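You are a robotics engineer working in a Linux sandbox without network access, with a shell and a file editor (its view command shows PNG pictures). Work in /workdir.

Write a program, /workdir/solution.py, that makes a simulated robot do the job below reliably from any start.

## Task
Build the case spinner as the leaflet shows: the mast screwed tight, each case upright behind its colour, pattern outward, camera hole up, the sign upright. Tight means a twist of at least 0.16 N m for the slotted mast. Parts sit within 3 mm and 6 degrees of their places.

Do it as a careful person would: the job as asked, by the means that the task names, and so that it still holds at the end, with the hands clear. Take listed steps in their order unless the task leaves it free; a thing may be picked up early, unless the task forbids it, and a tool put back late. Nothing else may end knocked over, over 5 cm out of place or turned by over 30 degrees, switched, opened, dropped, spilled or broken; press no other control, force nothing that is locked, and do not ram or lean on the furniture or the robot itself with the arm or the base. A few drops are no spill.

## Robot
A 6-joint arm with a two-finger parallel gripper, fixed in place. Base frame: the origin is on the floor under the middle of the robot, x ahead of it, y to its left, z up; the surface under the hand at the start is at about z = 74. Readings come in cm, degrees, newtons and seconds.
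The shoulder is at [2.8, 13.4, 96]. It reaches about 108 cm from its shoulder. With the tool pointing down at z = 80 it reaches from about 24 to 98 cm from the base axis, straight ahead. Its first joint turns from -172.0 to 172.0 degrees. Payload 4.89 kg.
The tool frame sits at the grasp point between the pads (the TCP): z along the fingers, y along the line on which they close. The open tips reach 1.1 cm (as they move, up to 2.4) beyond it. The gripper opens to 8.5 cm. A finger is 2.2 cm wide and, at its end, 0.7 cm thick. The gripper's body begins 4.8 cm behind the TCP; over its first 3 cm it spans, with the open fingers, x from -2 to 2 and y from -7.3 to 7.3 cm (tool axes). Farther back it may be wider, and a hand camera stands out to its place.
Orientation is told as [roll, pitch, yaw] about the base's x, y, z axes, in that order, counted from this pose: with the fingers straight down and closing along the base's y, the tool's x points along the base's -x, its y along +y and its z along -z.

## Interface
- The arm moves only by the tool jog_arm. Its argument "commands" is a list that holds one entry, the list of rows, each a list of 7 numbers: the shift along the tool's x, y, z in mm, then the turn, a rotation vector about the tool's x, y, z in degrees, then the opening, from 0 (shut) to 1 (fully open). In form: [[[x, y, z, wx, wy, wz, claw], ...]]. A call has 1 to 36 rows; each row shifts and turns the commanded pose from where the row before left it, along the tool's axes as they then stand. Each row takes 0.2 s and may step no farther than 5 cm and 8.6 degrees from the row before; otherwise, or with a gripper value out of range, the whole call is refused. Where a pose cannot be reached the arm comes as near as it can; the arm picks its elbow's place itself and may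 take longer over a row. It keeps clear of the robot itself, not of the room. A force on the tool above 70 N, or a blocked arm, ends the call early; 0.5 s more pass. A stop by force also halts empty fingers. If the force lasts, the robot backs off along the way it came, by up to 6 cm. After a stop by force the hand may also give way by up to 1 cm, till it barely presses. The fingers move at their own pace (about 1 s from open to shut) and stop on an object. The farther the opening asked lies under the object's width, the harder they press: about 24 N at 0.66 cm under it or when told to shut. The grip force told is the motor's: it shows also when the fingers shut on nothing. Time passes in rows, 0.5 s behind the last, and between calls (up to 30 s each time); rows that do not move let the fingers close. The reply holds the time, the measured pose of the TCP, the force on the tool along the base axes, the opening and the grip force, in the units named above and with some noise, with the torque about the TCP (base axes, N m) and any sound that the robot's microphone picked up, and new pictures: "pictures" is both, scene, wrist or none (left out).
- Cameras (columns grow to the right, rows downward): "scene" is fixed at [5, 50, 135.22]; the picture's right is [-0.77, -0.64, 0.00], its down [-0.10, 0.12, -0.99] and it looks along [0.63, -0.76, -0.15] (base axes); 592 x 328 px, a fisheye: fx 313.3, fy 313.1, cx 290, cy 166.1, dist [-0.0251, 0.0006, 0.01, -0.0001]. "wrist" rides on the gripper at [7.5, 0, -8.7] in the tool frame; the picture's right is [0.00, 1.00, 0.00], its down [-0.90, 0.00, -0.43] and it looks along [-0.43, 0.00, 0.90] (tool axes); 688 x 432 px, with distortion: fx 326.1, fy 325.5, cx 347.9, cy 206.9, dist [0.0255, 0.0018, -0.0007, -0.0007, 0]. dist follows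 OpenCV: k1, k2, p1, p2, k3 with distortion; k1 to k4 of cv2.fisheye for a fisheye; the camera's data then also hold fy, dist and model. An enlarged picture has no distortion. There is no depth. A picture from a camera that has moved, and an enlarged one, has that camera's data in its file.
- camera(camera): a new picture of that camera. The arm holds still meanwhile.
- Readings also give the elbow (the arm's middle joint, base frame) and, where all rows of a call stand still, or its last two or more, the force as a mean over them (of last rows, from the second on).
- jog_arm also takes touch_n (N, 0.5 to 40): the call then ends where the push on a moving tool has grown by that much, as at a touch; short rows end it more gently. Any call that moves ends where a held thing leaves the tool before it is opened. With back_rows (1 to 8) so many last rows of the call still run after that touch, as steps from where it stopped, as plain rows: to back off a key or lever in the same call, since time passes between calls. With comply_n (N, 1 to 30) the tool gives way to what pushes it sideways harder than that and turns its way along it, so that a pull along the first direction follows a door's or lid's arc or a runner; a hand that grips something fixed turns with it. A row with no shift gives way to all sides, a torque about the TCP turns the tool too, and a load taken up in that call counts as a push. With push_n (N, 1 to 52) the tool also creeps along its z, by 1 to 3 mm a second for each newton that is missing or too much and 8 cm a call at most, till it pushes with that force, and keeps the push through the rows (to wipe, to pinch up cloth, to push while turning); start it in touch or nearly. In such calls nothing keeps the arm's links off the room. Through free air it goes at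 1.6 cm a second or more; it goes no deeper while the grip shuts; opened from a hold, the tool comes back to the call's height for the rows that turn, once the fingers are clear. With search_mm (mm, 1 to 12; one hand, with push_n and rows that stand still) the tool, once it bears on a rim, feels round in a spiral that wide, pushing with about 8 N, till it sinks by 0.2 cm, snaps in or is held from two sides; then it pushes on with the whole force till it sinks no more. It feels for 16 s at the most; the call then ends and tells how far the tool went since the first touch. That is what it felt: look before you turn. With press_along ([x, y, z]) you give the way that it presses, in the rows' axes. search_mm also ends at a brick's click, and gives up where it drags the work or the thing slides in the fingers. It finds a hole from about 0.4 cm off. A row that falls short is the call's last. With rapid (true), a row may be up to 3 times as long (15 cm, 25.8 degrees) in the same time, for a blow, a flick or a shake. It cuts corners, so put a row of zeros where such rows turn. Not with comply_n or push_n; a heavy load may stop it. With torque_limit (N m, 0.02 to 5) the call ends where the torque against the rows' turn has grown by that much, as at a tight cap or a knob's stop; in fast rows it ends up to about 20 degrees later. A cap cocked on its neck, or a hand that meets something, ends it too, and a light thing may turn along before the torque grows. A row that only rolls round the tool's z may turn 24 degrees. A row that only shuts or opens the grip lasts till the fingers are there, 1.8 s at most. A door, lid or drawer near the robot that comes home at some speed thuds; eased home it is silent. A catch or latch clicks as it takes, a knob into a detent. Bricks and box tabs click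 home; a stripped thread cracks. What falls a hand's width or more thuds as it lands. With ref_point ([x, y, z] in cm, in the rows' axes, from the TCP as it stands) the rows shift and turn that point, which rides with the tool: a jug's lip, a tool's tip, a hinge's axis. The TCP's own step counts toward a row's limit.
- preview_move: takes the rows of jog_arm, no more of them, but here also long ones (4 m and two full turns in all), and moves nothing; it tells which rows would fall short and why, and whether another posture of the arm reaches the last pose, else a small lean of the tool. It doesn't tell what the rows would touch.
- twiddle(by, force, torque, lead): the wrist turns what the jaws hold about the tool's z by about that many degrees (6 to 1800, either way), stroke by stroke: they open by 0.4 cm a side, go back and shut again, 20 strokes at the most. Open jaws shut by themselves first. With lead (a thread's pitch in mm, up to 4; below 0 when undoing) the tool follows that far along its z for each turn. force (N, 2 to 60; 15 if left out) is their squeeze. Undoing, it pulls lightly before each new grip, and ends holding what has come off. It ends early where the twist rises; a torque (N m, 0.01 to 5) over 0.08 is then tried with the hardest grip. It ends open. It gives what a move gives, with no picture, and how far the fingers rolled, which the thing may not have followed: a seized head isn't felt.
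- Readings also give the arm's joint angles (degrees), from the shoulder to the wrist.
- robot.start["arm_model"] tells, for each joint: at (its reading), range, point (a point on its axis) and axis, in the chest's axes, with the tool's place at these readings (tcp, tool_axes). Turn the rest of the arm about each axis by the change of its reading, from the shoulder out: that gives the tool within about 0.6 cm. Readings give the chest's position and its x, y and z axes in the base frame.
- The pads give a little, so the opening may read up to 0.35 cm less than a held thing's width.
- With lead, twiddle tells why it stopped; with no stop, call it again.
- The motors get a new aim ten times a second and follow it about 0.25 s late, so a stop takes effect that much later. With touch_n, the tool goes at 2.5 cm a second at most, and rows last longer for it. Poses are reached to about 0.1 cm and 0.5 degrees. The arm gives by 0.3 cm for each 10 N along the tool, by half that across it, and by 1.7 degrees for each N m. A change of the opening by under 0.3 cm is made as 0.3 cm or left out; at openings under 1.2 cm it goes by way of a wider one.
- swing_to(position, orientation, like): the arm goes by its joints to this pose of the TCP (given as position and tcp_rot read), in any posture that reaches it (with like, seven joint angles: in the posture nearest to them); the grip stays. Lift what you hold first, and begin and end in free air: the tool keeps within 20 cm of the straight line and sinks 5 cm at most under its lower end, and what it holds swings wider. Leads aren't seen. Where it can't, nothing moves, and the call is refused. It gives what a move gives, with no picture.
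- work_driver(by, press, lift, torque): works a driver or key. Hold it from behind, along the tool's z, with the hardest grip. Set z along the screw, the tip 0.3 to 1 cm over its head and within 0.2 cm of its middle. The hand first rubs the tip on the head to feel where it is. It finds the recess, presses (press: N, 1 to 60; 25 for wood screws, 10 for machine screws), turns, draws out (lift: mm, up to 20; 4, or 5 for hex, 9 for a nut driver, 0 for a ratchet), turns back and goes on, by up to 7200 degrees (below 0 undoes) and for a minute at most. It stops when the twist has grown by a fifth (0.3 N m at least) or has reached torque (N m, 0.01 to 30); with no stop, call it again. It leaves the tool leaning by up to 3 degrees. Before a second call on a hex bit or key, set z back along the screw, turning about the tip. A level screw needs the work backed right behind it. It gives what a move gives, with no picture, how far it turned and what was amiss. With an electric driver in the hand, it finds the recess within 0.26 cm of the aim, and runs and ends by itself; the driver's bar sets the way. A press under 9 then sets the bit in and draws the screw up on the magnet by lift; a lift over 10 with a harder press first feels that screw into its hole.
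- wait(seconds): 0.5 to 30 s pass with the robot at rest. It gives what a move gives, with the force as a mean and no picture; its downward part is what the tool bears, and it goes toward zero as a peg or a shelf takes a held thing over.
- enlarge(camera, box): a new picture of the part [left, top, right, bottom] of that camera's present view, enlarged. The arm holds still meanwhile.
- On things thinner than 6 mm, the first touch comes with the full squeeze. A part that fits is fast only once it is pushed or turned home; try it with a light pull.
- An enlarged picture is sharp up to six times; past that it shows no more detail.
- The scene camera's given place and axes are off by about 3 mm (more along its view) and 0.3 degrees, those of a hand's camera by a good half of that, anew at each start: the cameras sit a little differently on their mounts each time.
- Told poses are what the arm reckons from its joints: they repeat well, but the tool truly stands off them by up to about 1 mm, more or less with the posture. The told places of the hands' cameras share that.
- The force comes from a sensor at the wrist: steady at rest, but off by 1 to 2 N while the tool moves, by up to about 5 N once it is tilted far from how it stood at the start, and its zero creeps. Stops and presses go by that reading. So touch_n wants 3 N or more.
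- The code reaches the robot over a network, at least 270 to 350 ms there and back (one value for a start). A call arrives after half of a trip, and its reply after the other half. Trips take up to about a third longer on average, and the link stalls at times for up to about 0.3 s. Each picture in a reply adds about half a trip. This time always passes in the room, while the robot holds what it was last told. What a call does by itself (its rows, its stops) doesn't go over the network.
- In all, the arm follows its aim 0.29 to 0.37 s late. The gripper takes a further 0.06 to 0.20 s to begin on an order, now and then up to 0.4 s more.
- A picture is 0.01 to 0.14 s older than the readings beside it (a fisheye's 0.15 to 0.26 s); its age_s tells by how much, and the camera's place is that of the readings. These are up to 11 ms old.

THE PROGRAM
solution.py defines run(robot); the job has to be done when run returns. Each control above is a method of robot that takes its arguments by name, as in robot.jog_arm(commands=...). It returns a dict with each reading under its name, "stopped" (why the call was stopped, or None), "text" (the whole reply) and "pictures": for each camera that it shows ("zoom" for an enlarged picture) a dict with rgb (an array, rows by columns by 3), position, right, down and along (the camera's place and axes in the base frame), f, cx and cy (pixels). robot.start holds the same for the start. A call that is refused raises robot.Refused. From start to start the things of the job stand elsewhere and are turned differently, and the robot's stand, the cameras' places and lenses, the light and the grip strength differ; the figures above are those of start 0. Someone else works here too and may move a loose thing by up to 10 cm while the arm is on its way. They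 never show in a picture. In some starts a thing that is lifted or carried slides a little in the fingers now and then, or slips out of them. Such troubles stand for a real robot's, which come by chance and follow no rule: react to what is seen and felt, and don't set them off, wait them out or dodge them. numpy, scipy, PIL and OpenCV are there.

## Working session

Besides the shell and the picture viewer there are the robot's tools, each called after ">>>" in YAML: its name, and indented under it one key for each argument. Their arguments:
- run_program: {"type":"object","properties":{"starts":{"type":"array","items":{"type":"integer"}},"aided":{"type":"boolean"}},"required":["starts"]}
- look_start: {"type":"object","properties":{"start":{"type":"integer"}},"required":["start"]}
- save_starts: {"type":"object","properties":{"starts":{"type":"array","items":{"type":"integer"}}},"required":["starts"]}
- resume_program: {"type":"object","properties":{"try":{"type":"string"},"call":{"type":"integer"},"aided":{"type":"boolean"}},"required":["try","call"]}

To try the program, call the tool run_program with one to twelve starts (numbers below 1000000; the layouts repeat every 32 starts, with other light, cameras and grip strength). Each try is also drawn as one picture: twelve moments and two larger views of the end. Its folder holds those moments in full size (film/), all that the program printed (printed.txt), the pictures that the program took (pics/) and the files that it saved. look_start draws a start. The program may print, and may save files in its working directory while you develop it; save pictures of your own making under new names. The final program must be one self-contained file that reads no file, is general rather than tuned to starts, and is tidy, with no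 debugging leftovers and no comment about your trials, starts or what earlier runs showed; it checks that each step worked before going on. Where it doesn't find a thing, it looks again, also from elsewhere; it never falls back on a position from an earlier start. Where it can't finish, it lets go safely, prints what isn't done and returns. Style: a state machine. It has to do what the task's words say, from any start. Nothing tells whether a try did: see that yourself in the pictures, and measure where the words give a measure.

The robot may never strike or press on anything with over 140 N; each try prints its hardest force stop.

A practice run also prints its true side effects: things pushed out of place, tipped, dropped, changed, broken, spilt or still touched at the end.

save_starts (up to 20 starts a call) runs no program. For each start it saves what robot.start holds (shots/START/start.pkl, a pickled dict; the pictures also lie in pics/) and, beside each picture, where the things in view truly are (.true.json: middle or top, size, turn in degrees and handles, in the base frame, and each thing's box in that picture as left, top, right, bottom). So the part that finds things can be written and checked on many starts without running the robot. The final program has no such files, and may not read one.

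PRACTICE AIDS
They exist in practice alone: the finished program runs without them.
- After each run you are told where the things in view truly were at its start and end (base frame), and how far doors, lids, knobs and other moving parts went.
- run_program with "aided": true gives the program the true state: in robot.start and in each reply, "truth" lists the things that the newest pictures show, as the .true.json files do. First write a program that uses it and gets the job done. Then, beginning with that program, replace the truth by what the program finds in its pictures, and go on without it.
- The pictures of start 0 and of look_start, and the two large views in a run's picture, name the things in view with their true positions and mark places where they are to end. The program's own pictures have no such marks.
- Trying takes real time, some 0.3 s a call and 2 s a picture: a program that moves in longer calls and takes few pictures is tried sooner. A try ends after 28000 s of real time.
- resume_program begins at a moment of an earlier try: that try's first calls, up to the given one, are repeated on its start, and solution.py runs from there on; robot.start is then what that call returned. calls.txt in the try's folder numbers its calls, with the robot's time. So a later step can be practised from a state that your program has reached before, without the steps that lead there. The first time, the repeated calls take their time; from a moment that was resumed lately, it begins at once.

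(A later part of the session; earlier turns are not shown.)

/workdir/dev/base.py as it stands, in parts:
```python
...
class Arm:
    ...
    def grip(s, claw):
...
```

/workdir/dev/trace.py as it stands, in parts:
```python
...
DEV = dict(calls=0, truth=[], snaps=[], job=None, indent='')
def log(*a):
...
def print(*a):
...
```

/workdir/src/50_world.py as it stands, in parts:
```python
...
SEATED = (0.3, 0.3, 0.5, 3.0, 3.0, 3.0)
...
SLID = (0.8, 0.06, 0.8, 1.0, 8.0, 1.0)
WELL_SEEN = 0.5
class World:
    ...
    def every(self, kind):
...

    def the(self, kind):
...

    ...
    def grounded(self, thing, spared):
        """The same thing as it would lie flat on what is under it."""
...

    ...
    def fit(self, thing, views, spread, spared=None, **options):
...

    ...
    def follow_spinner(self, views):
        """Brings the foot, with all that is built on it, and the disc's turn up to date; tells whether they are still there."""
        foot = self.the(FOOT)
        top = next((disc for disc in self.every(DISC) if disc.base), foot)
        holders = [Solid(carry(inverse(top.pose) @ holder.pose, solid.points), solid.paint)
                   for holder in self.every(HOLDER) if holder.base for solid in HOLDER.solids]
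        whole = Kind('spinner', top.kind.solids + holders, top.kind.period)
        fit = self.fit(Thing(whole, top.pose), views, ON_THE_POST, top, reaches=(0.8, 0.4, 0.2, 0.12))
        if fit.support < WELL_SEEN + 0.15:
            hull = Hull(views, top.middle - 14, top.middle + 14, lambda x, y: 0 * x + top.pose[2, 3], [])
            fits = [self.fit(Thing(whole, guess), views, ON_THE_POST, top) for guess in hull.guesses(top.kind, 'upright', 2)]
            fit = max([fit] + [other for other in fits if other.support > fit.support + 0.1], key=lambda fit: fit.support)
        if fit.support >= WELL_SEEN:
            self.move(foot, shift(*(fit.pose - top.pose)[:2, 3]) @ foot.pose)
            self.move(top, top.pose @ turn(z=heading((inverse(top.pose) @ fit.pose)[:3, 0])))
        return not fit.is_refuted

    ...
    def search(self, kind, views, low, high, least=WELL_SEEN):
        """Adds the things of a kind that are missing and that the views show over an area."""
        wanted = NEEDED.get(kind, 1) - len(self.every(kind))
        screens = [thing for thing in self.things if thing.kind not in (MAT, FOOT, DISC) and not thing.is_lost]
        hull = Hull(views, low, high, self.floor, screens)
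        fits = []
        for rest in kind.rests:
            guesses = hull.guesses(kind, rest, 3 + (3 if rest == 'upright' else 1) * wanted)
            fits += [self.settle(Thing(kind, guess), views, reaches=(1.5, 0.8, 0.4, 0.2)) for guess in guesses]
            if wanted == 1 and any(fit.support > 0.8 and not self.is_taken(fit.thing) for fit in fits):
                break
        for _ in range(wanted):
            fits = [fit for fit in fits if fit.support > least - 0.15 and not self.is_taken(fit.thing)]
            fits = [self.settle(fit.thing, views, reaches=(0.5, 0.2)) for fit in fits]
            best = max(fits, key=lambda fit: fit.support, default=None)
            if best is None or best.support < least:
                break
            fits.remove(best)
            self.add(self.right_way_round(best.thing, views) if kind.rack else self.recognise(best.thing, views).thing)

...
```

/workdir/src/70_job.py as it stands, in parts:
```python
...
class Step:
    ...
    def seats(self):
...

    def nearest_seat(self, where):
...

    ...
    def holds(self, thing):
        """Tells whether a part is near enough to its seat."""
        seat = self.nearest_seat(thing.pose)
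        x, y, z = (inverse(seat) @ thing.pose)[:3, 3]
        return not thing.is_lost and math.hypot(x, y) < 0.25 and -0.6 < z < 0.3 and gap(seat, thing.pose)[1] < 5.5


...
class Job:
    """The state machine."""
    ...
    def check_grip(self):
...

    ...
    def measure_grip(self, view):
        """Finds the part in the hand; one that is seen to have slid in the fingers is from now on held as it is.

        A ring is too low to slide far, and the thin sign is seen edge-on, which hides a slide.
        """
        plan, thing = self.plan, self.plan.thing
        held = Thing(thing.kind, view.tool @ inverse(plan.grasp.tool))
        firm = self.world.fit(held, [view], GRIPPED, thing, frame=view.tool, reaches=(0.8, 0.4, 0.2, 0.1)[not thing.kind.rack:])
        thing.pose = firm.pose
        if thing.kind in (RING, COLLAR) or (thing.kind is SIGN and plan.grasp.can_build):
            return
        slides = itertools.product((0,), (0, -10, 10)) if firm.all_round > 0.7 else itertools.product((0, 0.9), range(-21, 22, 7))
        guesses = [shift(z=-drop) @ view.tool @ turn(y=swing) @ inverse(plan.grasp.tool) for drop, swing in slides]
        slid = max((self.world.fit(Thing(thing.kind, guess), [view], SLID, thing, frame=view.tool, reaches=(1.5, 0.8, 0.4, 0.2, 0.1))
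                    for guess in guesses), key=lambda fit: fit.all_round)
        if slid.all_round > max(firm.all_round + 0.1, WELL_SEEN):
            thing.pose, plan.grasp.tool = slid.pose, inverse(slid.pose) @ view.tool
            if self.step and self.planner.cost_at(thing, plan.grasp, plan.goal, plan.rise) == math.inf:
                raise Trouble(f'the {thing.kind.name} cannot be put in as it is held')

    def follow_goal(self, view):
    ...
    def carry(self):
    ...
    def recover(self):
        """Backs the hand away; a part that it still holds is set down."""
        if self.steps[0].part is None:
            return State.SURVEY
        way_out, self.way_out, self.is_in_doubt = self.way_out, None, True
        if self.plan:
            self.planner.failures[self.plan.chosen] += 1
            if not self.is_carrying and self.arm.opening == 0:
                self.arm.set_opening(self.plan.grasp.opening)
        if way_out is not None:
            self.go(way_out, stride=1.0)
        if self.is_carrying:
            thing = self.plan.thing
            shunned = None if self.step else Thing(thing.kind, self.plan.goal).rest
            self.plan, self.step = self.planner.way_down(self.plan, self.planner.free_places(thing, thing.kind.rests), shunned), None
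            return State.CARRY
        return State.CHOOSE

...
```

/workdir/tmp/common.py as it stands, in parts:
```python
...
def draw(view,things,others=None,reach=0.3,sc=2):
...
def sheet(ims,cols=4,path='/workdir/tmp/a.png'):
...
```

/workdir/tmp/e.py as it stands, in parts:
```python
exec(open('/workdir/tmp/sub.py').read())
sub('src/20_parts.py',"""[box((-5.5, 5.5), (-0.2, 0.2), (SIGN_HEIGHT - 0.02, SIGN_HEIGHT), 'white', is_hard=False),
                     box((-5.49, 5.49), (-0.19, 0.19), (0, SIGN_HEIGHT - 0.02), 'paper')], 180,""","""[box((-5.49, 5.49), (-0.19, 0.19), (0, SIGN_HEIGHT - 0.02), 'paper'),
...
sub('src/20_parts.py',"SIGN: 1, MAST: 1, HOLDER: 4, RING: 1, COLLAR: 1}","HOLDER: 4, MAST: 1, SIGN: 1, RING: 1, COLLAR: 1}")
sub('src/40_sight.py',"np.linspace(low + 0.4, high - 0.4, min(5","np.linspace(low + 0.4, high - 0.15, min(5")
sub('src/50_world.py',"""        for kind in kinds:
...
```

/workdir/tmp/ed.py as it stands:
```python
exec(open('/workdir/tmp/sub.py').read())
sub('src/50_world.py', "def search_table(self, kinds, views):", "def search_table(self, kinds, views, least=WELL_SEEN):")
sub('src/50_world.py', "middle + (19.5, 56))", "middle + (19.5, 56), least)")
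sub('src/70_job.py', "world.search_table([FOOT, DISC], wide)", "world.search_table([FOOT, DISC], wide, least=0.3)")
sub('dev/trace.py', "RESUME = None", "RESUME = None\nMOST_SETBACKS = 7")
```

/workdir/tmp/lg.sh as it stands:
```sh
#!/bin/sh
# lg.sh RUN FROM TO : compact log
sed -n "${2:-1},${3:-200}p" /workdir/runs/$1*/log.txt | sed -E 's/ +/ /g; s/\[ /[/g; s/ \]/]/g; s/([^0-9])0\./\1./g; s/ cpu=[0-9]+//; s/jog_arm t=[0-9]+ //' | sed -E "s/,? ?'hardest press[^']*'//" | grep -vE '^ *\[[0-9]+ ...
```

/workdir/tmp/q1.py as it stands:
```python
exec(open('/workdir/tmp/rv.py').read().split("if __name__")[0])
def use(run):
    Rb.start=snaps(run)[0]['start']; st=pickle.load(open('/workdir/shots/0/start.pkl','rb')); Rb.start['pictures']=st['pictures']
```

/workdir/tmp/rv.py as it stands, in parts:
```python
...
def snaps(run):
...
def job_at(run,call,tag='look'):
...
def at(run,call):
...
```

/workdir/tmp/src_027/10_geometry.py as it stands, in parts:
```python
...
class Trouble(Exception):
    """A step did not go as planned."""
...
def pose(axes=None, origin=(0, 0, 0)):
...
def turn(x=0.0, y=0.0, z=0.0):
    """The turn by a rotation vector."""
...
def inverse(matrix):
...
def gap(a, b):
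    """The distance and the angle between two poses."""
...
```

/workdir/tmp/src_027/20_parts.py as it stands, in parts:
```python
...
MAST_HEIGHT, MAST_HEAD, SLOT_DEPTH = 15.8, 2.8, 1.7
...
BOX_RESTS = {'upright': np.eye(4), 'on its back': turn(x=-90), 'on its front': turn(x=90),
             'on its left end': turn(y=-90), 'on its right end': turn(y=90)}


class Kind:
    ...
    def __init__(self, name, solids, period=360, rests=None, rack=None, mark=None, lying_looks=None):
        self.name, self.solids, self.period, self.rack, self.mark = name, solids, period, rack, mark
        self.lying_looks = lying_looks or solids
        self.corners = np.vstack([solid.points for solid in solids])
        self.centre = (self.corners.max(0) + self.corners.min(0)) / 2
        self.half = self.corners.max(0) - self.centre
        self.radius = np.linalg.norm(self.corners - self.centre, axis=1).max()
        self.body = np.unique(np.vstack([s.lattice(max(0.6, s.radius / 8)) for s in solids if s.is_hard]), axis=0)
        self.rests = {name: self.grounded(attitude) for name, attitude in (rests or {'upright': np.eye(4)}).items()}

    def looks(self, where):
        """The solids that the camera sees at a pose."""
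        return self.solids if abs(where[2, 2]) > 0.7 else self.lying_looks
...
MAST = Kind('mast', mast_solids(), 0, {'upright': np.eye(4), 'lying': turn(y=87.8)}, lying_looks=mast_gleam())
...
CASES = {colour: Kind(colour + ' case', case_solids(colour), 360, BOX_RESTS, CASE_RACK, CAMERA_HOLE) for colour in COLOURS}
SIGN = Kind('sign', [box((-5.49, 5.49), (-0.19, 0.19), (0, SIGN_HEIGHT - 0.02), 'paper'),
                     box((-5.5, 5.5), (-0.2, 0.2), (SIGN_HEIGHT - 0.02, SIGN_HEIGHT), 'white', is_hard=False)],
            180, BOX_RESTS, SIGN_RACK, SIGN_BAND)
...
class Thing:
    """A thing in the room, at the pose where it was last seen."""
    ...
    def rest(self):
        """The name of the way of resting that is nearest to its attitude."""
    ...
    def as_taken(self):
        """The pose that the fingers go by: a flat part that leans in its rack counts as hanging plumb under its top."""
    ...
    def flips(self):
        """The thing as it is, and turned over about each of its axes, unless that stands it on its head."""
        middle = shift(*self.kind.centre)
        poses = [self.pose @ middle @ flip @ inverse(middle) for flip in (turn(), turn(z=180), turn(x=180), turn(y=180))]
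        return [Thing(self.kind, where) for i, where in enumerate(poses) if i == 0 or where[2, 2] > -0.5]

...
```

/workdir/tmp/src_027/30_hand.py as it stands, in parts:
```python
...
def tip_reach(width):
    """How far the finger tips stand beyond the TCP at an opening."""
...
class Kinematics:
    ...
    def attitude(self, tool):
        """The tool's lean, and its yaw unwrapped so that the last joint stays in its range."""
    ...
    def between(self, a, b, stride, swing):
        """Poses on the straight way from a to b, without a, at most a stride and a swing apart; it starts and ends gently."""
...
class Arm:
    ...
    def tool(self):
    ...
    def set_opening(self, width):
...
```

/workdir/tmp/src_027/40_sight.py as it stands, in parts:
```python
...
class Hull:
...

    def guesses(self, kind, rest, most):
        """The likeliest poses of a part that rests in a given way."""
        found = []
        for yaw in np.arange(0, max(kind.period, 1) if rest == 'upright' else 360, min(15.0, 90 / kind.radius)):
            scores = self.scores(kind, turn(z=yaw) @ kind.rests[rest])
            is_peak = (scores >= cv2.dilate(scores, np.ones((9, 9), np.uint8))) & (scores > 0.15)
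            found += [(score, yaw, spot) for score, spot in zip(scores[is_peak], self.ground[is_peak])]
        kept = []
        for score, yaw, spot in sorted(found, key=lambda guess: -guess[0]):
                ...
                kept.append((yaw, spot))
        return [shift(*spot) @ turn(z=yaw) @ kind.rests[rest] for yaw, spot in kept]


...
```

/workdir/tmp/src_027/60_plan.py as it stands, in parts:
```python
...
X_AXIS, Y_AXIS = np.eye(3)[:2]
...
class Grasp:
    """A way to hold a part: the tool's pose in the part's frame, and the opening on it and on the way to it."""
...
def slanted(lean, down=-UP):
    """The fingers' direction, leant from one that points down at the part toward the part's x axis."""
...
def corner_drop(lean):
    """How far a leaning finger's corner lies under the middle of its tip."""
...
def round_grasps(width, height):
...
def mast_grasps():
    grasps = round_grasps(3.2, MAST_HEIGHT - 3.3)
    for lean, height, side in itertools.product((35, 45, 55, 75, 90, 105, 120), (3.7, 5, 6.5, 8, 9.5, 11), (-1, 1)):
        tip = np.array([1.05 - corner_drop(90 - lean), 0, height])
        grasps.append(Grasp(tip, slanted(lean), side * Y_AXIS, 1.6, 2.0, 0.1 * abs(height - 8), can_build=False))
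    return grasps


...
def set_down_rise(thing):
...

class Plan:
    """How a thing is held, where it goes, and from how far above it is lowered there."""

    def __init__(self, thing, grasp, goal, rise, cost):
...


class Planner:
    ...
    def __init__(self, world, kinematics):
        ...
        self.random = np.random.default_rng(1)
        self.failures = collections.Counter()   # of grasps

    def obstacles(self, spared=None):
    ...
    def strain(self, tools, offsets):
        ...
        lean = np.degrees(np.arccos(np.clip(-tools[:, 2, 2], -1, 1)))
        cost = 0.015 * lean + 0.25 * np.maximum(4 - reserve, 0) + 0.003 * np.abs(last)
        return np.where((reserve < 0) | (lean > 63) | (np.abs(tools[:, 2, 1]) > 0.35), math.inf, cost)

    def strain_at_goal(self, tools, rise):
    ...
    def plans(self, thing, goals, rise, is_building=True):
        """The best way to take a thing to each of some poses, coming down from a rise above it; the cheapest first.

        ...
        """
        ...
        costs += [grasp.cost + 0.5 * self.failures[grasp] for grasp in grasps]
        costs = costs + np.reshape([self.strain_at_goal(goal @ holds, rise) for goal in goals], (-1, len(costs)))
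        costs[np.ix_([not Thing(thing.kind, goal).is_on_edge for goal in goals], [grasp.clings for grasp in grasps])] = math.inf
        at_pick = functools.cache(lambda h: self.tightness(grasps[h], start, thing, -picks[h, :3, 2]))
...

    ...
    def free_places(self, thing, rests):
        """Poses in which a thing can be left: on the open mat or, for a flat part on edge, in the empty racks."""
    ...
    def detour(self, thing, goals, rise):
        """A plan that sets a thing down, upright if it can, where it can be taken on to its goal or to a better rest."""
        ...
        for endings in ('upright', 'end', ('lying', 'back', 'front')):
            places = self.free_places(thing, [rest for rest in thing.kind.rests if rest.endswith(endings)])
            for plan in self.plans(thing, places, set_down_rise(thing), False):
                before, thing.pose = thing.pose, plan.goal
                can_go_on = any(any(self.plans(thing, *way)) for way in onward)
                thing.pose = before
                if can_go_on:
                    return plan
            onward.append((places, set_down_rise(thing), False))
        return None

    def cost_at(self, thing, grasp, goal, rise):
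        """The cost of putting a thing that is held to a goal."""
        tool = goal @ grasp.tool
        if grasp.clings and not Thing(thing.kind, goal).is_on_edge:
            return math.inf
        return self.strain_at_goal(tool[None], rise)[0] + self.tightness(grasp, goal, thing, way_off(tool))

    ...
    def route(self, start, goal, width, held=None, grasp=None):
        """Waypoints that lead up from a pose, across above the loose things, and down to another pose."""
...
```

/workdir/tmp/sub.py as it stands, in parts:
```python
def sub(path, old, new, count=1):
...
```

```bash
cd /workdir && for r in 027_start174 027_start187 027_start189 027_start184 027_start181 017_start155; do echo == $r; sh tmp/lg.sh $r 1 4000 200 | awk '/ plan /{p=$0} /width/{w=$0} /left the tool|slipped out/{ if ($0 ~ /left the tool/) l=$0; else {print p; print w, l; l=""}}' | cut -c1-220; done; grep -n "left the tool" -B3 runs/027_start189/calls.txt | cut -c1-200 | head; sed -n 250,258p runs/027_start174/calls.txt | cut -c1-200
```

```text
== 027_start174
 plan the green case in its holder cost=.5 from [75.69 -20.57 82.23] upright att=[-.03 -1.9 -89.95] to att=[-.03 .07 -.64] tcp=[-3.25 . 14.61] w=1.14 open=3.1
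 width 1.12  [256] p=[63.24, 1.6, 109.84] F=[.5, -.4, -.8] w=.0 stopped in row 24: the held thing left the tool ['heard: thud']
 plan DETOUR green case cost=4.5 from [56.44 -8.46 75.37] on its front att=[22.5 38.97 -30.] to att=[-.11 -45. -.14] tcp=[-4.15 2.35 8.92] w=.2 open=2.2
 width .16  [504] p=[55.74, -12.72, 94.36] F=[.1, -.2, -1.3] w=.0 stopped in row 7: the held thing left the tool ['heard: thud']
 plan DETOUR green case cost=4.7 from [56.43 -22.46 75.36] on its front att=[22.5 38.97 -30.] to att=[-.11 -45. -.14] tcp=[-4.15 2.35 8.92] w=.2 open=1.4
 width .16  [616] p=[55.64, -26.81, 94.67] F=[-.1, .5, -1.8] w=.0 stopped in row 7: the held thing left the tool 
== 027_start187
 plan the holder behind green cost=2.3 from [54.45 44.59 77.79] upright att=[7.5 -12.99 30.] to att=[-12.86 7.81 -121.06] tcp=[-2.65 .8 6.35] w=.3 open=1.5
 width .29  [293] p=[56.45, 33.34, 92.53] F=[.3, .1, .6] w=.0 stopped in row 19: the held thing left the tool 
== 027_start189
 plan the holder behind pink cost=2.2 from [60.65 40.56 77.79] upright att=[7.5 -12.99 30.] to att=[13.06 -7.29 60.64] tcp=[-2.65 .8 6.35] w=.3 open=1.5
 width 1.88  [269] p=[57.76, 40.03, 85.42] F=[.0, .7, .3] w=.0 stopped in row 7: the held thing left the tool 
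 plan the holder behind pink cost=2.2 from [60.29 40.62 77.77] upright att=[7.52 -12.98 30.1] to att=[13.03 -7.33 60.44] tcp=[-2.65 .8 6.35] w=.3 open=2.3
 width .29  [294] p=[57.5, 40.09, 101.91] F=[.3, -.1, .4] w=.0 stopped in row 8: the held thing left the tool ['heard: thud']
== 027_start184
 plan the holder behind blue cost=1.3 from [60.51 -35.16 77.78] upright att=[-14.29 -4.57 -72.26] to att=[7.41 -12.93 29.79] tcp=[3.95 . 3.4] w=1.89 open=3.9
 width 1.87  [135] p=[61.97, -20.34, 104.41] F=[-.4, -.2, .3] w=.0 stopped in row 19: the held thing left the tool ['heard: thud']
== 027_start181
 plan the ring on the post cost=3.1 from [51.87 24.52 75.22] upright att=[. -. 15.02] to att=[-.03 .07 15.] tcp=[. . 2.39] w=4.8 open=7.2
  [34] p=[51.87, 24.62, 81.92] F=[.0, .3, -.6] w=1.76 stopped in row 8: the held thing left the tool 
== 017_start155
 plan the holder behind green cost=2.3 from [60.64 48.59 77.79] upright att=[7.5 -12.99 30.] to att=[-13.01 7.59 -120.] tcp=[-2.65 .8 6.35] w=.3 open=1.5
 width .28  [354] p=[58.06, 44.93, 92.55] F=[-.6, .2, .7] w=.0 stopped in row 10: the held thing left the tool ['heard: thud']
 plan the blue case in its holder cost=.9 from [75.88 48.42 82.23] upright att=[-.04 -2.16 89.41] to att=[-.02 .09 149.] tcp=[3.25 . 14.61] w=1.14 open=3.1
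 width 1.16  [584] p=[60.54, 33.35, 107.86] F=[-.4, .7, .3] w=.0 stopped in row 31: the held thing left the tool ['heard: thud']
250 703.0 s jog_arm
251 708.0 s jog_arm
252 708.4 s camera
253 710.4 s jog_arm
254 712.2 s jog_arm
255 715.0 s jog_arm
256 720.8 s jog_arm
257 722.6 s jog_arm
258 727.3 s jog_arm
```

```bash
cd /workdir && python - <<'E'
import glob,re,collections
C=collections.defaultdict(lambda:[0,0,[]])
for f in sorted(glob.glob('runs/01[4-9]_start*/log.txt')+glob.glob('runs/027_start*/log.txt')):
    p=None
    for l in open(f):
        if l.startswith('  plan '): p=l
        elif l.startswith('TAKE') and p:
            m=re.search(r'tcp=\[\s*(\S+)\s+(\S+)\s+(\S+)\s*\] w=(\S+)',p); kind=re.search(r'(ring|disc|collar|mast|case|holder|sign)',p).group(1)
            key=(kind,m.group(4), (round(abs(float(m.group(1)))) if kind=='holder' else '')); C[key][0]+=1
        elif 'slipped out' in l: C[key][1]+=1; C[key][2].append(f.split('/')[1][9:])
for k,v in sorted(C.items(),key=str): print(k,v)
E
```

```text
('case', '0.2', '') [6, 2, ['174', '174']]
('case', '1.14', '') [115, 4, ['112', '130', '155', '174']]
('collar', '3.0', '') [40, 0, []]
('disc', '3.4', '') [40, 0, []]
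('holder', '0.3', 3) [69, 5, ['72', '155', '187', '189', '189']]
('holder', '0.3', 4) [3, 0, []]
('holder', '0.3', 5) [2, 0, []]
('holder', '1.89', 2) [1, 0, []]
('holder', '1.89', 3) [15, 1, ['72']]
('holder', '1.89', 4) [66, 2, ['72', '184']]
('holder', '3.3', 2) [2, 0, []]
('holder', '3.3', 3) [4, 0, []]
('holder', '3.3', 4) [5, 0, []]
('holder', '6.0', 3) [1, 0, []]
('holder', '6.0', 4) [2, 0, []]
('mast', '1.6', '') [31, 0, []]
('mast', '3.2', '') [32, 0, []]
('ring', '4.8', '') [40, 2, ['68', '181']]
('sign', '0.4', '') [20, 0, []]
```

```bash
cd /workdir && python - <<'E'
import glob,re
for f in sorted(glob.glob('runs/017_start*/log.txt')+glob.glob('runs/027_start*/log.txt')):
    p=None; n=0
    for l in open(f):
        if l.startswith('  plan '): p=l; n=0
        elif '  grip[' in l:
            m=re.search(r'true \[\s*(\S+)\s+(\S+)\s+(\S+)\s*\] tilt (\d+)',l)
            big=m and max(abs(float(m.group(1))),abs(float(m.group(3))))>0.45
            if ('SLID' in l or big) and n<2 and not ('163' in f and 'mast' in p):
                n+=1
                kind=re.search(r'(ring|disc|collar|mast|case|holder|sign)',p).group(1); w=re.search(r'w=(\S+)',p).group(1)
                s=re.sub(r'\s+',' ',l).replace('[ ','[').replace(' ]',']'); s=re.sub(r'(?<![0-9])0\.','.',s)
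                print(f.split('/')[1].replace('_start',':'),kind,w,'D' if 'DETOUR' in p else '',re.sub(r'firm (\S+) d=.*?\|',r'firm \1',s))
E
```

```text
017:137 case 1.14   grip[358] w=1.17 firm .40 SLID .62 d=[.25 . .43] r=[. 12. -.] | true [2.67 -.16 .3] tilt 92 
017:137 case 1.14   grip[360] w=1.17 firm .47 SLID .79 d=[.2 . .22] r=[. 8. .] | true [.6 -.22 .18] tilt 93 
017:149 mast 1.6 D  grip[133] w=1.6 firm .76 SLID .89 d=[. .01 .12] r=[-.1 1.1 .] | true [-.05 -.11 -.09] tilt 0 
017:149 holder 1.89   grip[259] w=1.89 firm .78 SLID .90 d=[.03 .02 -.13] r=[-.3 -.9 -.1] | true [-.02 .02 -.01] tilt 0 
017:149 holder 0.3   grip[287] w=.64 firm .56 SLID .70 d=[.01 .05 -2.1] r=[-.3 3.7 -.7] | true [-.11 -.41 -.38] tilt 6 
017:154 case 1.14   grip[275] w=1.17 firm .64 SLID .64 d=[. . -.2] r=[. 5. -.] | true [.04 .01 .04] tilt 91 
017:154 case 1.14   grip[277] w=1.17 firm .49 slid .69 d=[-.02 . -.2] r=[. 6.5 -.] | true [-.55 .05 .] tilt 91 
017:154 case 1.14   grip[409] w=1.17 firm .84 SLID .69 d=[-.06 . -.34] r=[. 9.5 .] | true [-.04 .09 .02] tilt 91 
017:154 case 1.14   grip[411] w=1.17 firm .30 slid .60 d=[. . -.] r=[-. . .] | true [-1.22 .11 .19] tilt 91 
017:155 holder 3.3 D  grip[380] w=3.4 firm .63 SLID .81 d=[.24 .01 .94] r=[.3 16.8 -.1] | true [-.07 . .16] tilt 90 
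017:155 holder 3.3 D  grip[382] w=3.4 firm .62 slid .66 d=[.04 -.02 -.32] r=[-.2 -4.7 .4] | true [-1.23 .09 -.6] tilt 90 
017:156 mast 1.6 D  grip[63] w=1.55 firm .55 SLID .71 d=[.11 .04 .28] r=[-.2 -3.7 -1.] | true [-.16 .07 -.35] tilt 94 
017:156 mast 1.6 D  grip[65] w=1.55 firm .56 SLID .67 d=[.24 . -.17] r=[-. -6.9 -.] | true [-.1 -.11 -.67] tilt 94 
017:157 holder 1.89 D  grip[255] w=1.88 firm .74 SLID .85 d=[-.04 -.01 .13] r=[-1.7 . -1.5] | true [.14 .03 -.14] tilt 1 
027:173 holder 1.89   grip[161] w=1.88 firm .75 SLID .91 d=[.04 -. -.3] r=[-.9 -1.3 .2] | true [-.13 -.09 -.14] tilt 1 
027:174 disc 3.4   grip[61] w=3.4 firm .28 SLID .91 d=[-.01 .01 .43] r=[-. -.1 .2] | true [-.12 -.01 .41] tilt 0 
027:174 case 0.2 D  grip[399] w=.16 firm .61 SLID .76 d=[-.18 -.02 -.29] r=[.3 5.6 -.2] | true [-.07 .02 .02] tilt 95 
027:174 case 0.2 D  grip[403] w=.16 firm .67 slid .74 d=[.03 .02 .46] r=[-.7 -2.8 -.2] | true [-.32 -.02 .51] tilt 178 
027:174 case 0.2 D  grip[430] w=.16 firm .60 SLID .71 d=[.01 .01 -.27] r=[. -.2 -.] | true [-.18 .1 -.03] tilt 90 
027:174 case 0.2 D  grip[459] w=.16 firm .62 SLID .74 d=[-.19 . -.09] r=[-.5 3.8 .1] | true [-.12 .06 .18] tilt 93 
027:174 case 0.2 D  grip[587] w=.16 firm .57 SLID .74 d=[-.34 -.02 -.32] r=[.5 6.2 .] | true [-.11 -.07 -.06] tilt 95 
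027:174 case 0.2 D  grip[699] w=.16 firm .61 SLID .74 d=[-.33 -.02 -.36] r=[.4 5.4 .1] | true [-.08 .01 -.1] tilt 94 
027:174 case 0.2 D  grip[704] w=.16 firm .65 SLID .75 d=[-.05 -.02 -.21] r=[-.4 4.4 -.2] | true [-.04 .11 -.09] tilt 176 
027:176 case 1.14   grip[268] w=1.15 firm .54 SLID .84 d=[-.59 -.05 .39] r=[.9 7.7 1.8] | true [.41 -.29 .56] tilt 92 
027:176 case 1.14   grip[294] w=1.15 firm .72 SLID .83 d=[-.11 -.03 .13] r=[1.1 .5 .8] | true [.06 -.34 .01] tilt 91 
027:181 mast 1.6 D  grip[155] w=1.59 firm .43 SLID .84 d=[-.05 -.01 .28] r=[-.1 .4 -.2] | true [-.2 .11 .25] tilt 1 
027:181 holder 1.89   grip[255] w=1.89 firm .73 SLID .91 d=[.02 -.01 -.15] r=[-.4 -.5 .] | true [-.17 .01 -.1] tilt 0 
027:181 case 1.14   grip[359] w=1.16 firm .61 SLID .77 d=[-.55 -.01 .36] r=[.9 4.6 .9] | true [.31 -.15 .2] tilt 91 
027:184 case 1.14   grip[324] w=1.12 firm .77 SLID .87 d=[-.3 -.02 .16] r=[1. .7 1.] | true [-.03 -.05 -.] tilt 91 
027:187 holder 3.3 D  grip[252] w=3.39 firm .69 SLID .91 d=[-.08 .02 .35] r=[.1 -1.2 .4] | true [-.13 -.03 .42] tilt 90 
027:187 case 1.14   grip[403] w=1.15 firm .61 SLID .74 d=[.01 -.05 .19] r=[.5 .6 .7] | true [.02 -.27 .] tilt 91 
027:188 holder 1.89 D  grip[250] w=1.88 firm .68 SLID .87 d=[.44 -.01 .38] r=[-.6 -7. .6] | true [-.16 -.06 -.11] tilt 1 
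027:188 holder 1.89 D  grip[252] w=1.88 firm .85 slid .86 d=[.13 -.02 -.05] r=[-.1 -1.2 .1] | true [-.35 -.08 -.62] tilt 7 
027:189 holder 1.89   grip[157] w=1.88 firm .68 SLID .87 d=[-.18 .01 .21] r=[. 2.3 -.] | true [-.05 . .24] tilt 3 
027:189 holder 1.89   grip[206] w=1.88 firm .79 SLID .92 d=[.2 . -.03] r=[-.3 -4.4 -.1] | true [.05 . .4] tilt 4 
```

```bash
cd /workdir && cat tmp/sub.py && python - <<'E'
import sys; sys.path.insert(0,'tmp')
from sub import sub
# A: mast grasps
sub('src/60_plan.py','''    grasps = round_grasps(3.2, MAST_HEIGHT - 3.3)
    for lean, height, side in itertools.product((35, 45, 55, 75, 90, 105, 120), (3.7, 5, 6.5, 8, 9.5, 11), (-1, 1)):
        tip = np.array([1.05 - corner_drop(90 - lean), 0, height])
        grasps.append(Grasp(tip, slanted(lean), side * Y_AXIS, 1.6, 2.0, 0.1 * abs(height - 8), can_build=False))
    return grasps
''','''    """Upright it is taken by the head; lying, by the shaft, where it swings the more the farther that is from its weight."""
    grasps = round_grasps(3.2, MAST_HEIGHT - 3.3)
    for lean, height, side, room in itertools.product((35, 45, 55, 75, 90, 105, 120), np.arange(3.7, 12), (-1, 1), (2.0, 1.0)):
        tip = np.array([1.05 - corner_drop(90 - lean), 0, height])
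        grasps.append(Grasp(tip, slanted(lean), side * Y_AXIS, 1.6, room, 0.08 * (height - 9) ** 2, can_build=False))
    return grasps
''')
# F
sub('src/60_plan.py','''        cost = 0.015 * lean + 0.25 * np.maximum(4 - reserve, 0) + 0.003 * np.abs(last)
        return np.where((reserve < 0) | (lean > 63) | (np.abs(tools[:, 2, 1]) > 0.35), math.inf, cost)
''','''        cost = 0.015 * lean + 0.25 * np.maximum(4 - reserve, 0) + 0.003 * np.abs(last) + 3 * np.square(tools[:, 2, 1])
        return np.where((reserve < 0) | (lean > 63), math.inf, cost)
''')
# B
sub('src/60_plan.py','''            places = self.free_places(thing, [rest for rest in thing.kind.rests if rest.endswith(endings)])
            for plan in self.plans(thing, places, set_down_rise(thing), False):
                before, thing.pose = thing.pose, plan.goal
                can_go_on = any(any(self.plans(thing, *way)) for way in onward)
                thing.pose = before
                if can_go_on:
                    return plan
            onward.append((places, set_down_rise(thing), False))
        return None
''','''            places = self.free_places(thing, [rest for rest in thing.kind.rests if rest.endswith(endings)])
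            options = ((plan.cost + self.cost_onward(plan, onward), plan) for plan in self.plans(thing, places, set_down_rise(thing), False))
            options = list(itertools.islice((option for option in options if option[0] < math.inf), 8))
            if options:
                return min(options, key=lambda option: option[0])[1]
            onward.append((places, set_down_rise(thing), False))
        return None

    def cost_onward(self, plan, ways):
        """The cost of going on from a plan's goal by the first of some ways that is open; each later one counts as dearer."""
        thing = plan.thing
        before, thing.pose = thing.pose, plan.goal
        cost = next((5 * rank + onward.cost for rank, way in enumerate(ways) for onward in self.plans(thing, *way)), math.inf)
        thing.pose = before
        return cost
''')
# G
sub('src/60_plan.py','''        self.failures = collections.Counter()   # of grasps
''','''        self.failures = collections.Counter()   # of grasps and of spots

    def blame(self, plan):
        """Makes the grasp and the spot of a plan that went wrong dearer."""
        self.failures.update([plan.chosen, spot_of(plan.goal)])
''')
sub('src/60_plan.py','''        costs = costs + np.reshape([self.strain_at_goal(goal @ holds, rise) for goal in goals], (-1, len(costs)))
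''','''        costs = costs + np.reshape([self.strain_at_goal(goal @ holds, rise) + self.failures[spot_of(goal)] for goal in goals],
                                   (-1, len(costs)))
''')
sub('src/60_plan.py','''class Plan:
''','''def spot_of(goal):
    return tuple(goal[:3, 3].round())


class Plan:
''')
sub('src/70_job.py','''            self.planner.failures[self.plan.chosen] += 1
''','''            self.planner.blame(self.plan)
''')
# D
sub('src/70_job.py','''        """Tells whether a part is near enough to its seat."""
        seat = self.nearest_seat(thing.pose)
        x, y, z = (inverse(seat) @ thing.pose)[:3, 3]
        return not thing.is_lost and math.hypot(x, y) < 0.25 and -0.6 < z < 0.3 and gap(seat, thing.pose)[1] < 5.5
''','''        """Tells whether a part is in its seat, which centres it if it is down; the sign alone can be down and yet off."""
        seat = self.nearest_seat(thing.pose)
        x, y, z = (inverse(seat) @ thing.pose)[:3, 3]
        return (not thing.is_lost and math.hypot(x, y) < (0.25 if self.kind is SIGN else 0.5) and -0.6 < z < 0.3
                and gap(seat, thing.pose)[1] < 5.8)
''')
# C
sub('src/70_job.py','''        slid = max((self.world.fit(Thing(thing.kind, guess), [view], SLID, thing, frame=view.tool, reaches=(1.5, 0.8, 0.4, 0.2, 0.1))
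                    for guess in guesses), key=lambda fit: fit.all_round)
        if slid.all_round > max(firm.all_round + 0.1, WELL_SEEN):
            thing.pose, plan.grasp.tool = slid.pose, inverse(slid.pose) @ view.tool
            if self.step and self.planner.cost_at(thing, plan.grasp, plan.goal, plan.rise) == math.inf:
                raise Trouble(f'the {thing.kind.name} cannot be put in as it is held')
''','''        fits = [self.world.fit(Thing(thing.kind, guess), [view], SLID, thing, frame=view.tool, reaches=(1.5, 0.8, 0.4, 0.2, 0.1))
                for guess in guesses]
        pads = (0, 0, tip_reach(plan.grasp.width) - 1)
        fits = [fit for fit in fits if carry(fit.pose @ plan.chosen.tool, pads)[2] < carry(view.tool, pads)[2] + 0.4]
        slid = max(fits, key=lambda fit: fit.all_round, default=firm)
        if slid.all_round > max(firm.all_round + 0.1, WELL_SEEN):
            thing.pose, plan.grasp.tool = slid.pose, inverse(slid.pose) @ view.tool
            if self.planner.cost_at(thing, plan.grasp, plan.goal, plan.rise) == math.inf:
                raise Trouble(f'the {thing.kind.name} cannot be put down as it is held')
''')
sub('src/70_job.py','''        """Finds the part in the hand; one that is seen to have slid in the fingers is from now on held as it is.
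''','''        """Finds the part in the hand; one that is seen to have slid down or swung in the fingers is from now on held as it is.
''')
# E
sub('src/20_parts.py','''             'on its left end': turn(y=-90), 'on its right end': turn(y=90)}
''','''             'on its left end': turn(y=-90), 'on its right end': turn(y=90)}
BOX_PROPS = [turn(x=tilt) @ turn(y=side) for side in (0, 90) for tilt in (25, 45, 67)]  # as it may lean on something
''')
sub('src/20_parts.py','''.items()}

    def looks''','''.items()}
        self.props = [self.grounded(attitude) for attitude in BOX_PROPS if rests is BOX_RESTS]

    def looks''')
sub('src/20_parts.py','''if i == 0 or where[2, 2] > -0.5]''','''if i == 0 or where[2, 2] > -0.9]''')
sub('src/40_sight.py','''    def guesses(self, kind, rest, most):
        """The likeliest poses of a part that rests in a given way."""
        found = []
        for yaw in np.arange(0, max(kind.period, 1) if rest == 'upright' else 360, min(15.0, 90 / kind.radius)):
            scores = self.scores(kind, turn(z=yaw) @ kind.rests[rest])
''','''    def guesses(self, kind, attitude, most):
        """The likeliest poses of a part that rests with a given attitude."""
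        found = []
        for yaw in np.arange(0, max(kind.period, 1) if attitude[2, 2] == 1 else 360, min(15.0, 90 / kind.radius)):
            scores = self.scores(kind, turn(z=yaw) @ attitude)
''')
sub('src/40_sight.py','''turn(z=yaw) @ kind.rests[rest] for yaw, spot in kept]''','''turn(z=yaw) @ attitude for yaw, spot in kept]''')
sub('src/50_world.py','''hull.guesses(top.kind, 'upright', 2)''','''hull.guesses(top.kind, top.kind.rests['upright'], 2)''')
sub('src/50_world.py','''        for rest in kind.rests:
            guesses = hull.guesses(kind, rest, 3 + (3 if rest == 'upright' else 1) * wanted)
''','''        for rank, attitude in enumerate([*kind.rests.values(), *kind.props]):
            guesses = hull.guesses(kind, attitude, 3 + (1 if rank else 3) * wanted)
''')
E
OMP_NUM_THREADS=1 python - <<'E'
exec(open('/workdir/tmp/q1.py').read())
import time
run='027_start174'; use(run)
print([(s['call'],s['tag']) for s in snaps(run) if 262<s['call']<294])
job,s=job_at(run,270,'search')
views=[at(run,c)[1] for c in looks(run,'search') if 270<c<278]
w=job.world; t=[t for t in w.things if t.is_lost][0]; spot=t.middle
t0=time.time(); w.search(t.kind,views,spot[:2]-18,spot[:2]+18); print(time.time()-t0)
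for t in w.every(CASES['pink']): print(t.pose.round(2),t.middle,t.rest, w.fit(t,views,SEATED).support)
ims=[draw(v,w.every(CASES['pink']),w.things,sc=1) for v in views]; sheet(ims,2)
E
```

```text
def sub(path, old, new, count=1):
    path='/workdir/'+path
    s=open(path).read()
    assert s.count(old)>=1, (path, old)
    open(path,'w').write(s.replace(old,new,count))
[(264, 'look'), (264, 'choose'), (264, 'review'), (266, 'look'), (268, 'look'), (270, 'look'), (270, 'choose'), (270, 'search'), (272, 'look'), (274, 'look'), (276, 'look'), (278, 'look'), (280, 'look'), (282, 'look'), (284, 'look'), (286, 'look'), (288, 'look'), (290, 'look'), (290, 'choose'), (290, 'reach'), (292, 'look')]
2.8064024448394775
[[-0.    0.79  0.61 75.55]
 [-1.   -0.    0.   -8.54]
 [ 0.   -0.61  0.79 75.1 ]
 [ 0.    0.    0.    1.  ]] [80.1  -8.53 80.99] upright 0.940906244936593
```

View /workdir/tmp/a.png

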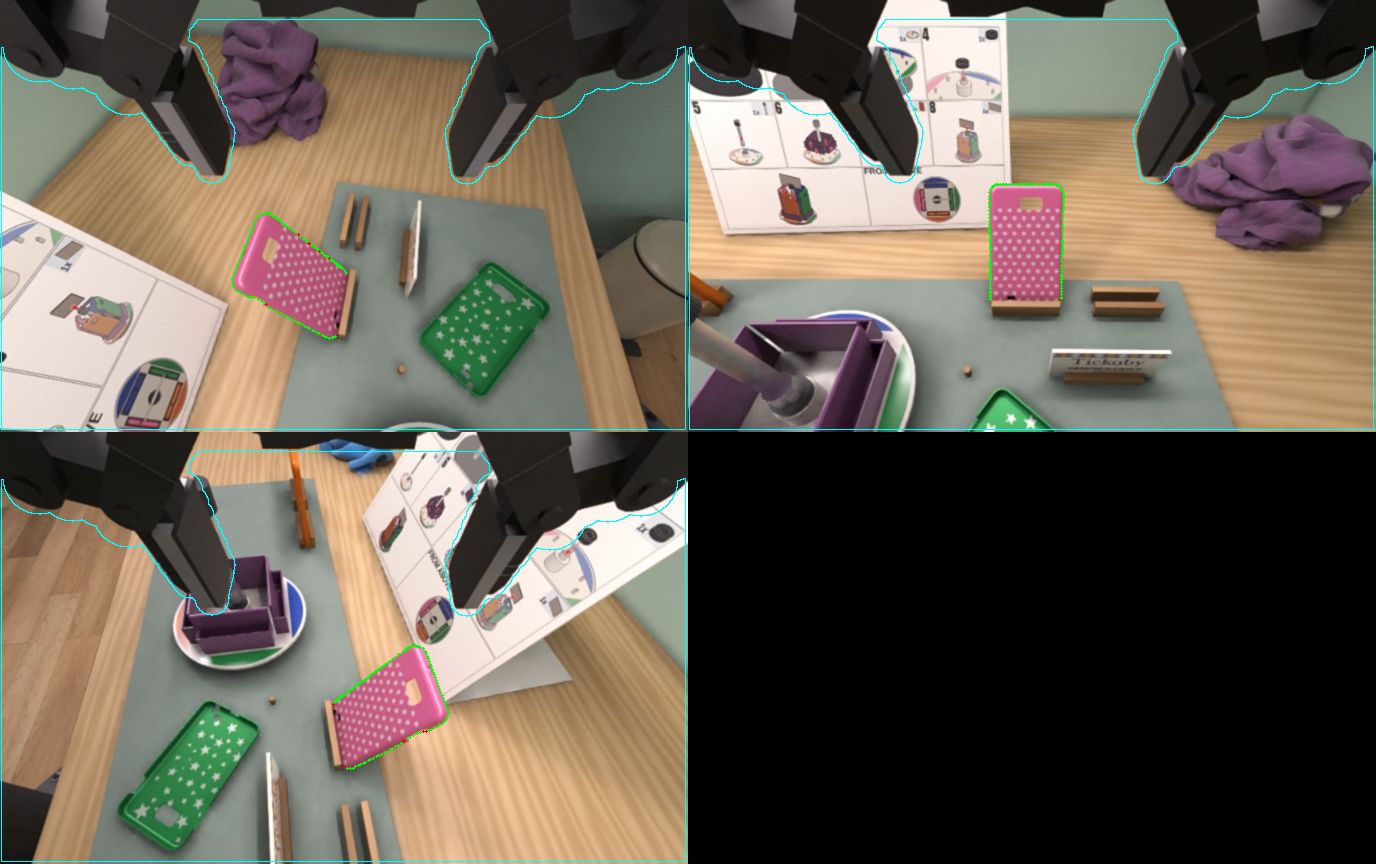

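```bash
cd /workdir && cat tmp/p2.py | head -40; OMP_NUM_THREADS=1 python - <<'E'
exec(open('/workdir/tmp/q1.py').read())
import time
def chain(job,step,thing):
    for i in range(5):
        t0=time.time()
        p=next(iter(job.planner.plans(thing,step.seats(),step.rise)),None); fin=p is not None
        p=p or job.planner.detour(thing,step.seats(),step.rise)
        if not p: print('NONE'); return
        K=job.arm.kinematics
        print('final' if fin else 'detour', f'c={p.cost:.1f}', thing.rest, K.attitude(thing.as_taken@p.grasp.tool).round(), '->', Thing(thing.kind,p.goal).rest, p.goal[:3,3].round(), K.attitude(p.goal@p.grasp.tool).round(), 'tcp',p.grasp.tool[:3,3].round(1),p.grasp.width,p.grasp.opening, f'{time.time()-t0:.1f}s')
        if fin: return
        thing.pose=p.goal
run='027_start174'; use(run)
job,s=job_at(run,270,'search')
views=[at(run,c)[1] for c in looks(run,'search') if 270<c<278]
w=job.world; t=[t for t in w.things if t.is_lost][0]; spot=t.middle
w.search(t.kind,views,spot[:2]-18,spot[:2]+18)
for col in ('pink','green'):
    chain(job,[s for s in job.steps if s.kind is CASES[col]][0],w.the(CASES[col]))
for run,c in (('027_start162',111),('027_start163',97)):
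    use(run); c=[s['call'] for s in snaps(run) if s['tag']=='choose' and s['call']<=c][-1]; job,s=job_at(run,c,'choose'); chain(job,job.steps[4],job.world.the(MAST))
E
```

```text
exec(open('/workdir/tmp/rv.py').read().split("if __name__")[0])
def job_real(run,call,tag):
    Rb.start=pickle.load(open(f"/workdir/shots/{run.split('start')[1]}/start.pkl",'rb')); return job_at(run,call,tag)[0]
def play(job,n=6):
    out=[]; job.is_in_doubt=False; K=job.arm.kinematics
    for i in range(n):
        t0=time.process_time()
        try: s=job.choose()
        except Trouble as e: out.append('!!'+str(e)); break
        if s is not State.REACH: break
        p=job.plan; th=p.thing; g=p.grasp; a=angle_between((th.pose@g.tool)[:3,2],-UP); b=angle_between((p.goal@g.tool)[:3,2],-UP)
        try: r=len(job.planner.route(shift(z=LIFT)@th.pose@g.tool,job.above_goal(False)@g.tool,g.width,th,g))
        except Trouble: r='!!route'
        th.pose=p.goal; out.append(f"{'STEP' if job.step else th.rest[-9:]} c{p.cost:.1f} {a:.0f}>{b:.0f} r{r} {time.process_time()-t0:.0f}s")
        if job.step: break
    return ' | '.join(out)
if __name__=='__main__':
    rng=np.random.default_rng(int(sys.argv[1]))
    print(play(job_real('017_start130',384,'choose')))
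    for i in range(int(sys.argv[2])):
        run,call,tag=(('017_start130',384,'choose'),('017_start137',344,'choose'))[i%2]
        job=job_real(run,call,tag); W=job.world; th=W.the(CASES['blue'])
        if i%4>1:
            st=[s for s in job.steps if s.kind is th.kind][0]; job.accept(st,Thing(th.kind,st.seats()[0])); W.things.remove(th); W.things.append(st.part); th=W.the(SIGN)
        while True:
            xy=W.the(MAT).middle[:2]+rng.uniform((-15,-35),(8,35)); rest=rng.choice(['on its back','on its front']); yaw=rng.uniform(0,360)
            th.pose=shift(*xy,74.8)@turn(z=yaw)@th.kind.rests[rest]
            if all(o.distance(carry(th.pose,th.kind.body)).min()>0.1 for o in W.things if o is not th and o.kind is not MAT): break
        r=play(job); ('!!' in r or r.count('|')>1) and print(th.kind.name[-4:],(xy-W.the(FOOT).middle[:2]).round(),rest[7:],round(yaw),r,flush=True)
detour c=3.2 upright [ -0. -52.  -0.] -> on its back [54. 36. 75.] [ 0. -0. 30.] tcp [ 0.  -1.5  8.5] 8.4 9.200000000000001 0.5s
detour c=4.2 on its back [-18.  30.  30.] -> upright [76. -9. 75.] [ -0. -55.  -0.] tcp [ 0.  -1.3  5.6] 8.5 9.3 0.0s
final c=0.6 upright [ 0. -0. 90.] -> upright [64. 17. 78.] [-0.  0. -1.] tcp [ 3.2  0.  14.6] 1.14 3.1399999999999997 0.0s
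detour c=4.8 on its front [  36.  -27. -127.] -> upright [ 76. -21.  75.] [  0. -45.   0.] tcp [4.1 2.3 8.9] 0.2 2.2 0.1s
final c=0.6 upright [ 0. -0. 90.] -> upright [64.  6. 78.] [-0.  0. -1.] tcp [-3.2  0.  14.6] 1.14 3.1399999999999997 0.0s
detour c=3.0 lying [ -4. -32.  -8.] -> lying [57. 27. 76.] [  0. -32.  -0.] tcp [-1.7  0.  10.4] 1.6 3.6 1.5s
detour c=1.7 lying [ 0. 33. -0.] -> upright [71. 41. 75.] [ 27. -48.  30.] tcp [-1.6  0.  11.1] 1.6 3.6 0.2s
final c=0.0 upright [ 0. -0. 30.] -> upright [75.  7. 80.] [-0.  0.  0.] tcp [ 0.   0.  14.9] 3.2 5.6 0.0s
detour c=1.7 lying [  6. -16.  19.] -> lying [48. 34. 76.] [  9. -15.  30.] tcp [-1.7  0.  10.1] 1.6 3.6 1.6s
detour c=1.7 lying [-16.  28.  30.] -> upright [54. 46. 75.] [ 27. -48.  30.] tcp [-1.6  0.  11.1] 1.6 3.6 0.2s
final c=0.0 upright [ 0. -0. 30.] -> upright [64. 12. 80.] [-0.  0.  0.] tcp [ 0.   0.  14.9] 3.2 5.6 0.0s
```

```bash
cd /workdir && cat > dev/inject.py <<'E'

MOST_SETBACKS = 13
DROPS = dict(case=0.5, holder=0.2, sign=0.4, mast=0.25, disc=0.1, ring=0.1, collar=0.1)
_travel = Job.travel
def travel(job, goal):
    rng = DEV.setdefault('rng', np.random.default_rng(int(job.robot.start['pictures']['wrist']['rgb'].sum())))
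    seen = DEV.setdefault('seen', [])
    if job.is_carrying and job.step and job.step not in seen:
        seen.append(job.step); thing, grasp = job.plan.thing, job.plan.grasp
        if rng.random() < DROPS[thing.kind.name.split()[-1]]:
            poses, last = [], job.arm.aim
            for w in job.planner.route(job.arm.aim, goal, grasp.width, thing, grasp):
                if max(gap(last, w)) > 1e-3: poses += job.arm.kinematics.between(last, w, 2.5, 6.0)
                last = w
            job.arm.run(poses[:rng.integers(2, len(poses))])
            log('  INJECTED DROP', thing.kind.name, carry(job.arm.tool @ inverse(grasp.tool), thing.kind.centre))
            job.arm.set_opening(grasp.width + 1.5); job.arm.set_opening(0.0); job.check_grip()
    return _travel(job, goal)
Job.travel = travel
E
cat tmp/st.py | head -50; cat devbuild.sh; for l in 2 3 21 26 28 29 13 27 11; do OMP_NUM_THREADS=1 python tmp/p1.py $l 2>&1 | tail -3 | cut -c1-200; done
```

```text
import sys,re,glob
"""st.py RUNPREFIX [all]: one line per step that was not plain"""
sq=lambda s: re.sub(r'\[ ','[',re.sub(' +',' ',s)).replace(' ]',']').replace('0.','.')
for d in sorted(glob.glob(f'/workdir/runs/{sys.argv[1]}*')):
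    print('==',d.split('/')[-1]); cur=''; odd=False; last=''
    def flush():
        if cur and (odd or len(sys.argv)>2): print(cur)
    for l in open(d+'/log.txt'):
        l=l.rstrip()
        if l.startswith('  plan'):
            flush(); odd='DETOUR' in l; nh=0
            cur=re.sub(r'the | on the post| behind| in its holder| in the slot','',l[7:l.index(' cost')])+' c'+re.search(r'cost=(\S+)',l)[1]+(' W' if 'w=0.3' in l else '')
        elif l.startswith('TAKE'): cur+=' @'+re.search(r'call=(\d+)',l)[1]
        elif l.startswith('  grip'):
            t=re.search(r'true (\[.*?\]) tilt (\S+)',l); big=t and max(abs(float(x)) for x in t[1][1:-1].split())>0.3
            if 'SLID' in l or big: odd=True; cur+=f" g{l[7:l.index(']')]}:"+sq(l.split('|')[1] if 'SLID' in l else '')+('true'+sq(t[1])+t[2] if t else '')
        elif l.startswith('  height'): cur+=' h'+l.split()[1]; nh+=1; odd|=nh>1
        elif 'SITS' in l:
            m=re.search(r'SITS (s=\S+) n=\d+ d=(\[.*?\]) r=(\[.*?\])',l); cur+=' '+sq(' '.join(m.groups())); odd|=float(m[1][2:])<.6
        elif 'GONE?' in l: cur+=' gone?'+l[6:l.index('SEATED')]+re.search(r's=\S+',l)[0]; odd=True
        elif l.startswith('  slot'): cur+=l[1:]
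        elif 'Trouble' in l or 'No longer' in l:
            if l!=last: cur+=' !!'+l.split('state ')[-1][:60]
            last=l; odd=True
        elif l.startswith('    [') and 'heard' in l: cur+=' {'+l[5:l.index(']')]+re.search(r"heard([^']*)",l)[1]+'}'; odd=True
        elif l.startswith('END') or 'Traceback' in l or 'Error' in l: flush(); cur=''; print(l)
    flush()
#!/bin/sh
cd /workdir && python build.py dev/truth.py dev/snap.py dev/trace.py "$@"
2 12s ri3.2 di0.4 co3.4 ~ma4.6/55 ma0.0r ho1.2/15 ho1.4/15 ho2.4/15 ~ho2.8/55 ho3.4/30 pi0.5 or0.8 gr1.0c bl1.4/10c si0.4
3 15s ri3.2 ~ma1.7/13 di0.5 co3.2 ~ma2.2/55 ma0.0 ho1.3/15 ho1.3/15 ho2.3/15 ho2.5/15 pi0.5 bl0.6 gr0.7 or0.8 si0.3
21 18s ri3.2 di0.4 co3.3 ~ma5.6/55 ma0.0!!route ho1.1/15 ho1.4/15 ho1.8/15 ho2.4/15 gr0.5 pi0.6 or0.7 bl0.8 si0.2
26 15s ri3.2 di0.4 co3.3 ~ma1.8 ~ma1.7/55 ma0.0 ho1.1/15 ho1.3/15 ho2.3/15 ho2.5/15 gr0.5 pi0.6 or0.7 bl0.8 si0.2
28 13s ri3.2 ~ma5.5/55 di0.4r co3.3 ma0.0 ho1.3/15 ho1.5/15 ho2.4/15 ~ho2.5/45 ho3.6/30 pi0.7 gr0.8 or1.0/10 bl2.6/20 si0.4
29 14s ri3.2 di0.4 co3.4 ~ma1.7/17 ~ma1.7/55 ma0.0 ho1.2/15 ho1.4/15 ho1.8/15 ~ho2.4/55 ho3.4/30 or0.6 bl0.6 pi0.7 gr0.8 si0.2
13 14s ri3.2 di0.5 co3.5 ma0.0 ho1.3/15 ho1.6/15 ho2.3/15 ho2.7/15 gr0.5 or0.6 pi0.7 bl0.8 si0.5
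27 12s ri3.2 di0.4 co3.3 ma0.0 ho1.3/15 ho1.5/15 ~ho3.1/55 ho3.3/30 ~ho3.8/45 ho3.6/30 or0.6 pi0.7 gr0.8 bl0.9 si0.5
11 16s ri3.2 di0.4 co3.4 ma0.0 ho1.3/15 ho1.4/15 ho2.1/15 ho2.3/15 gr0.6 or0.6 bl0.7 pi0.8 si0.4
```

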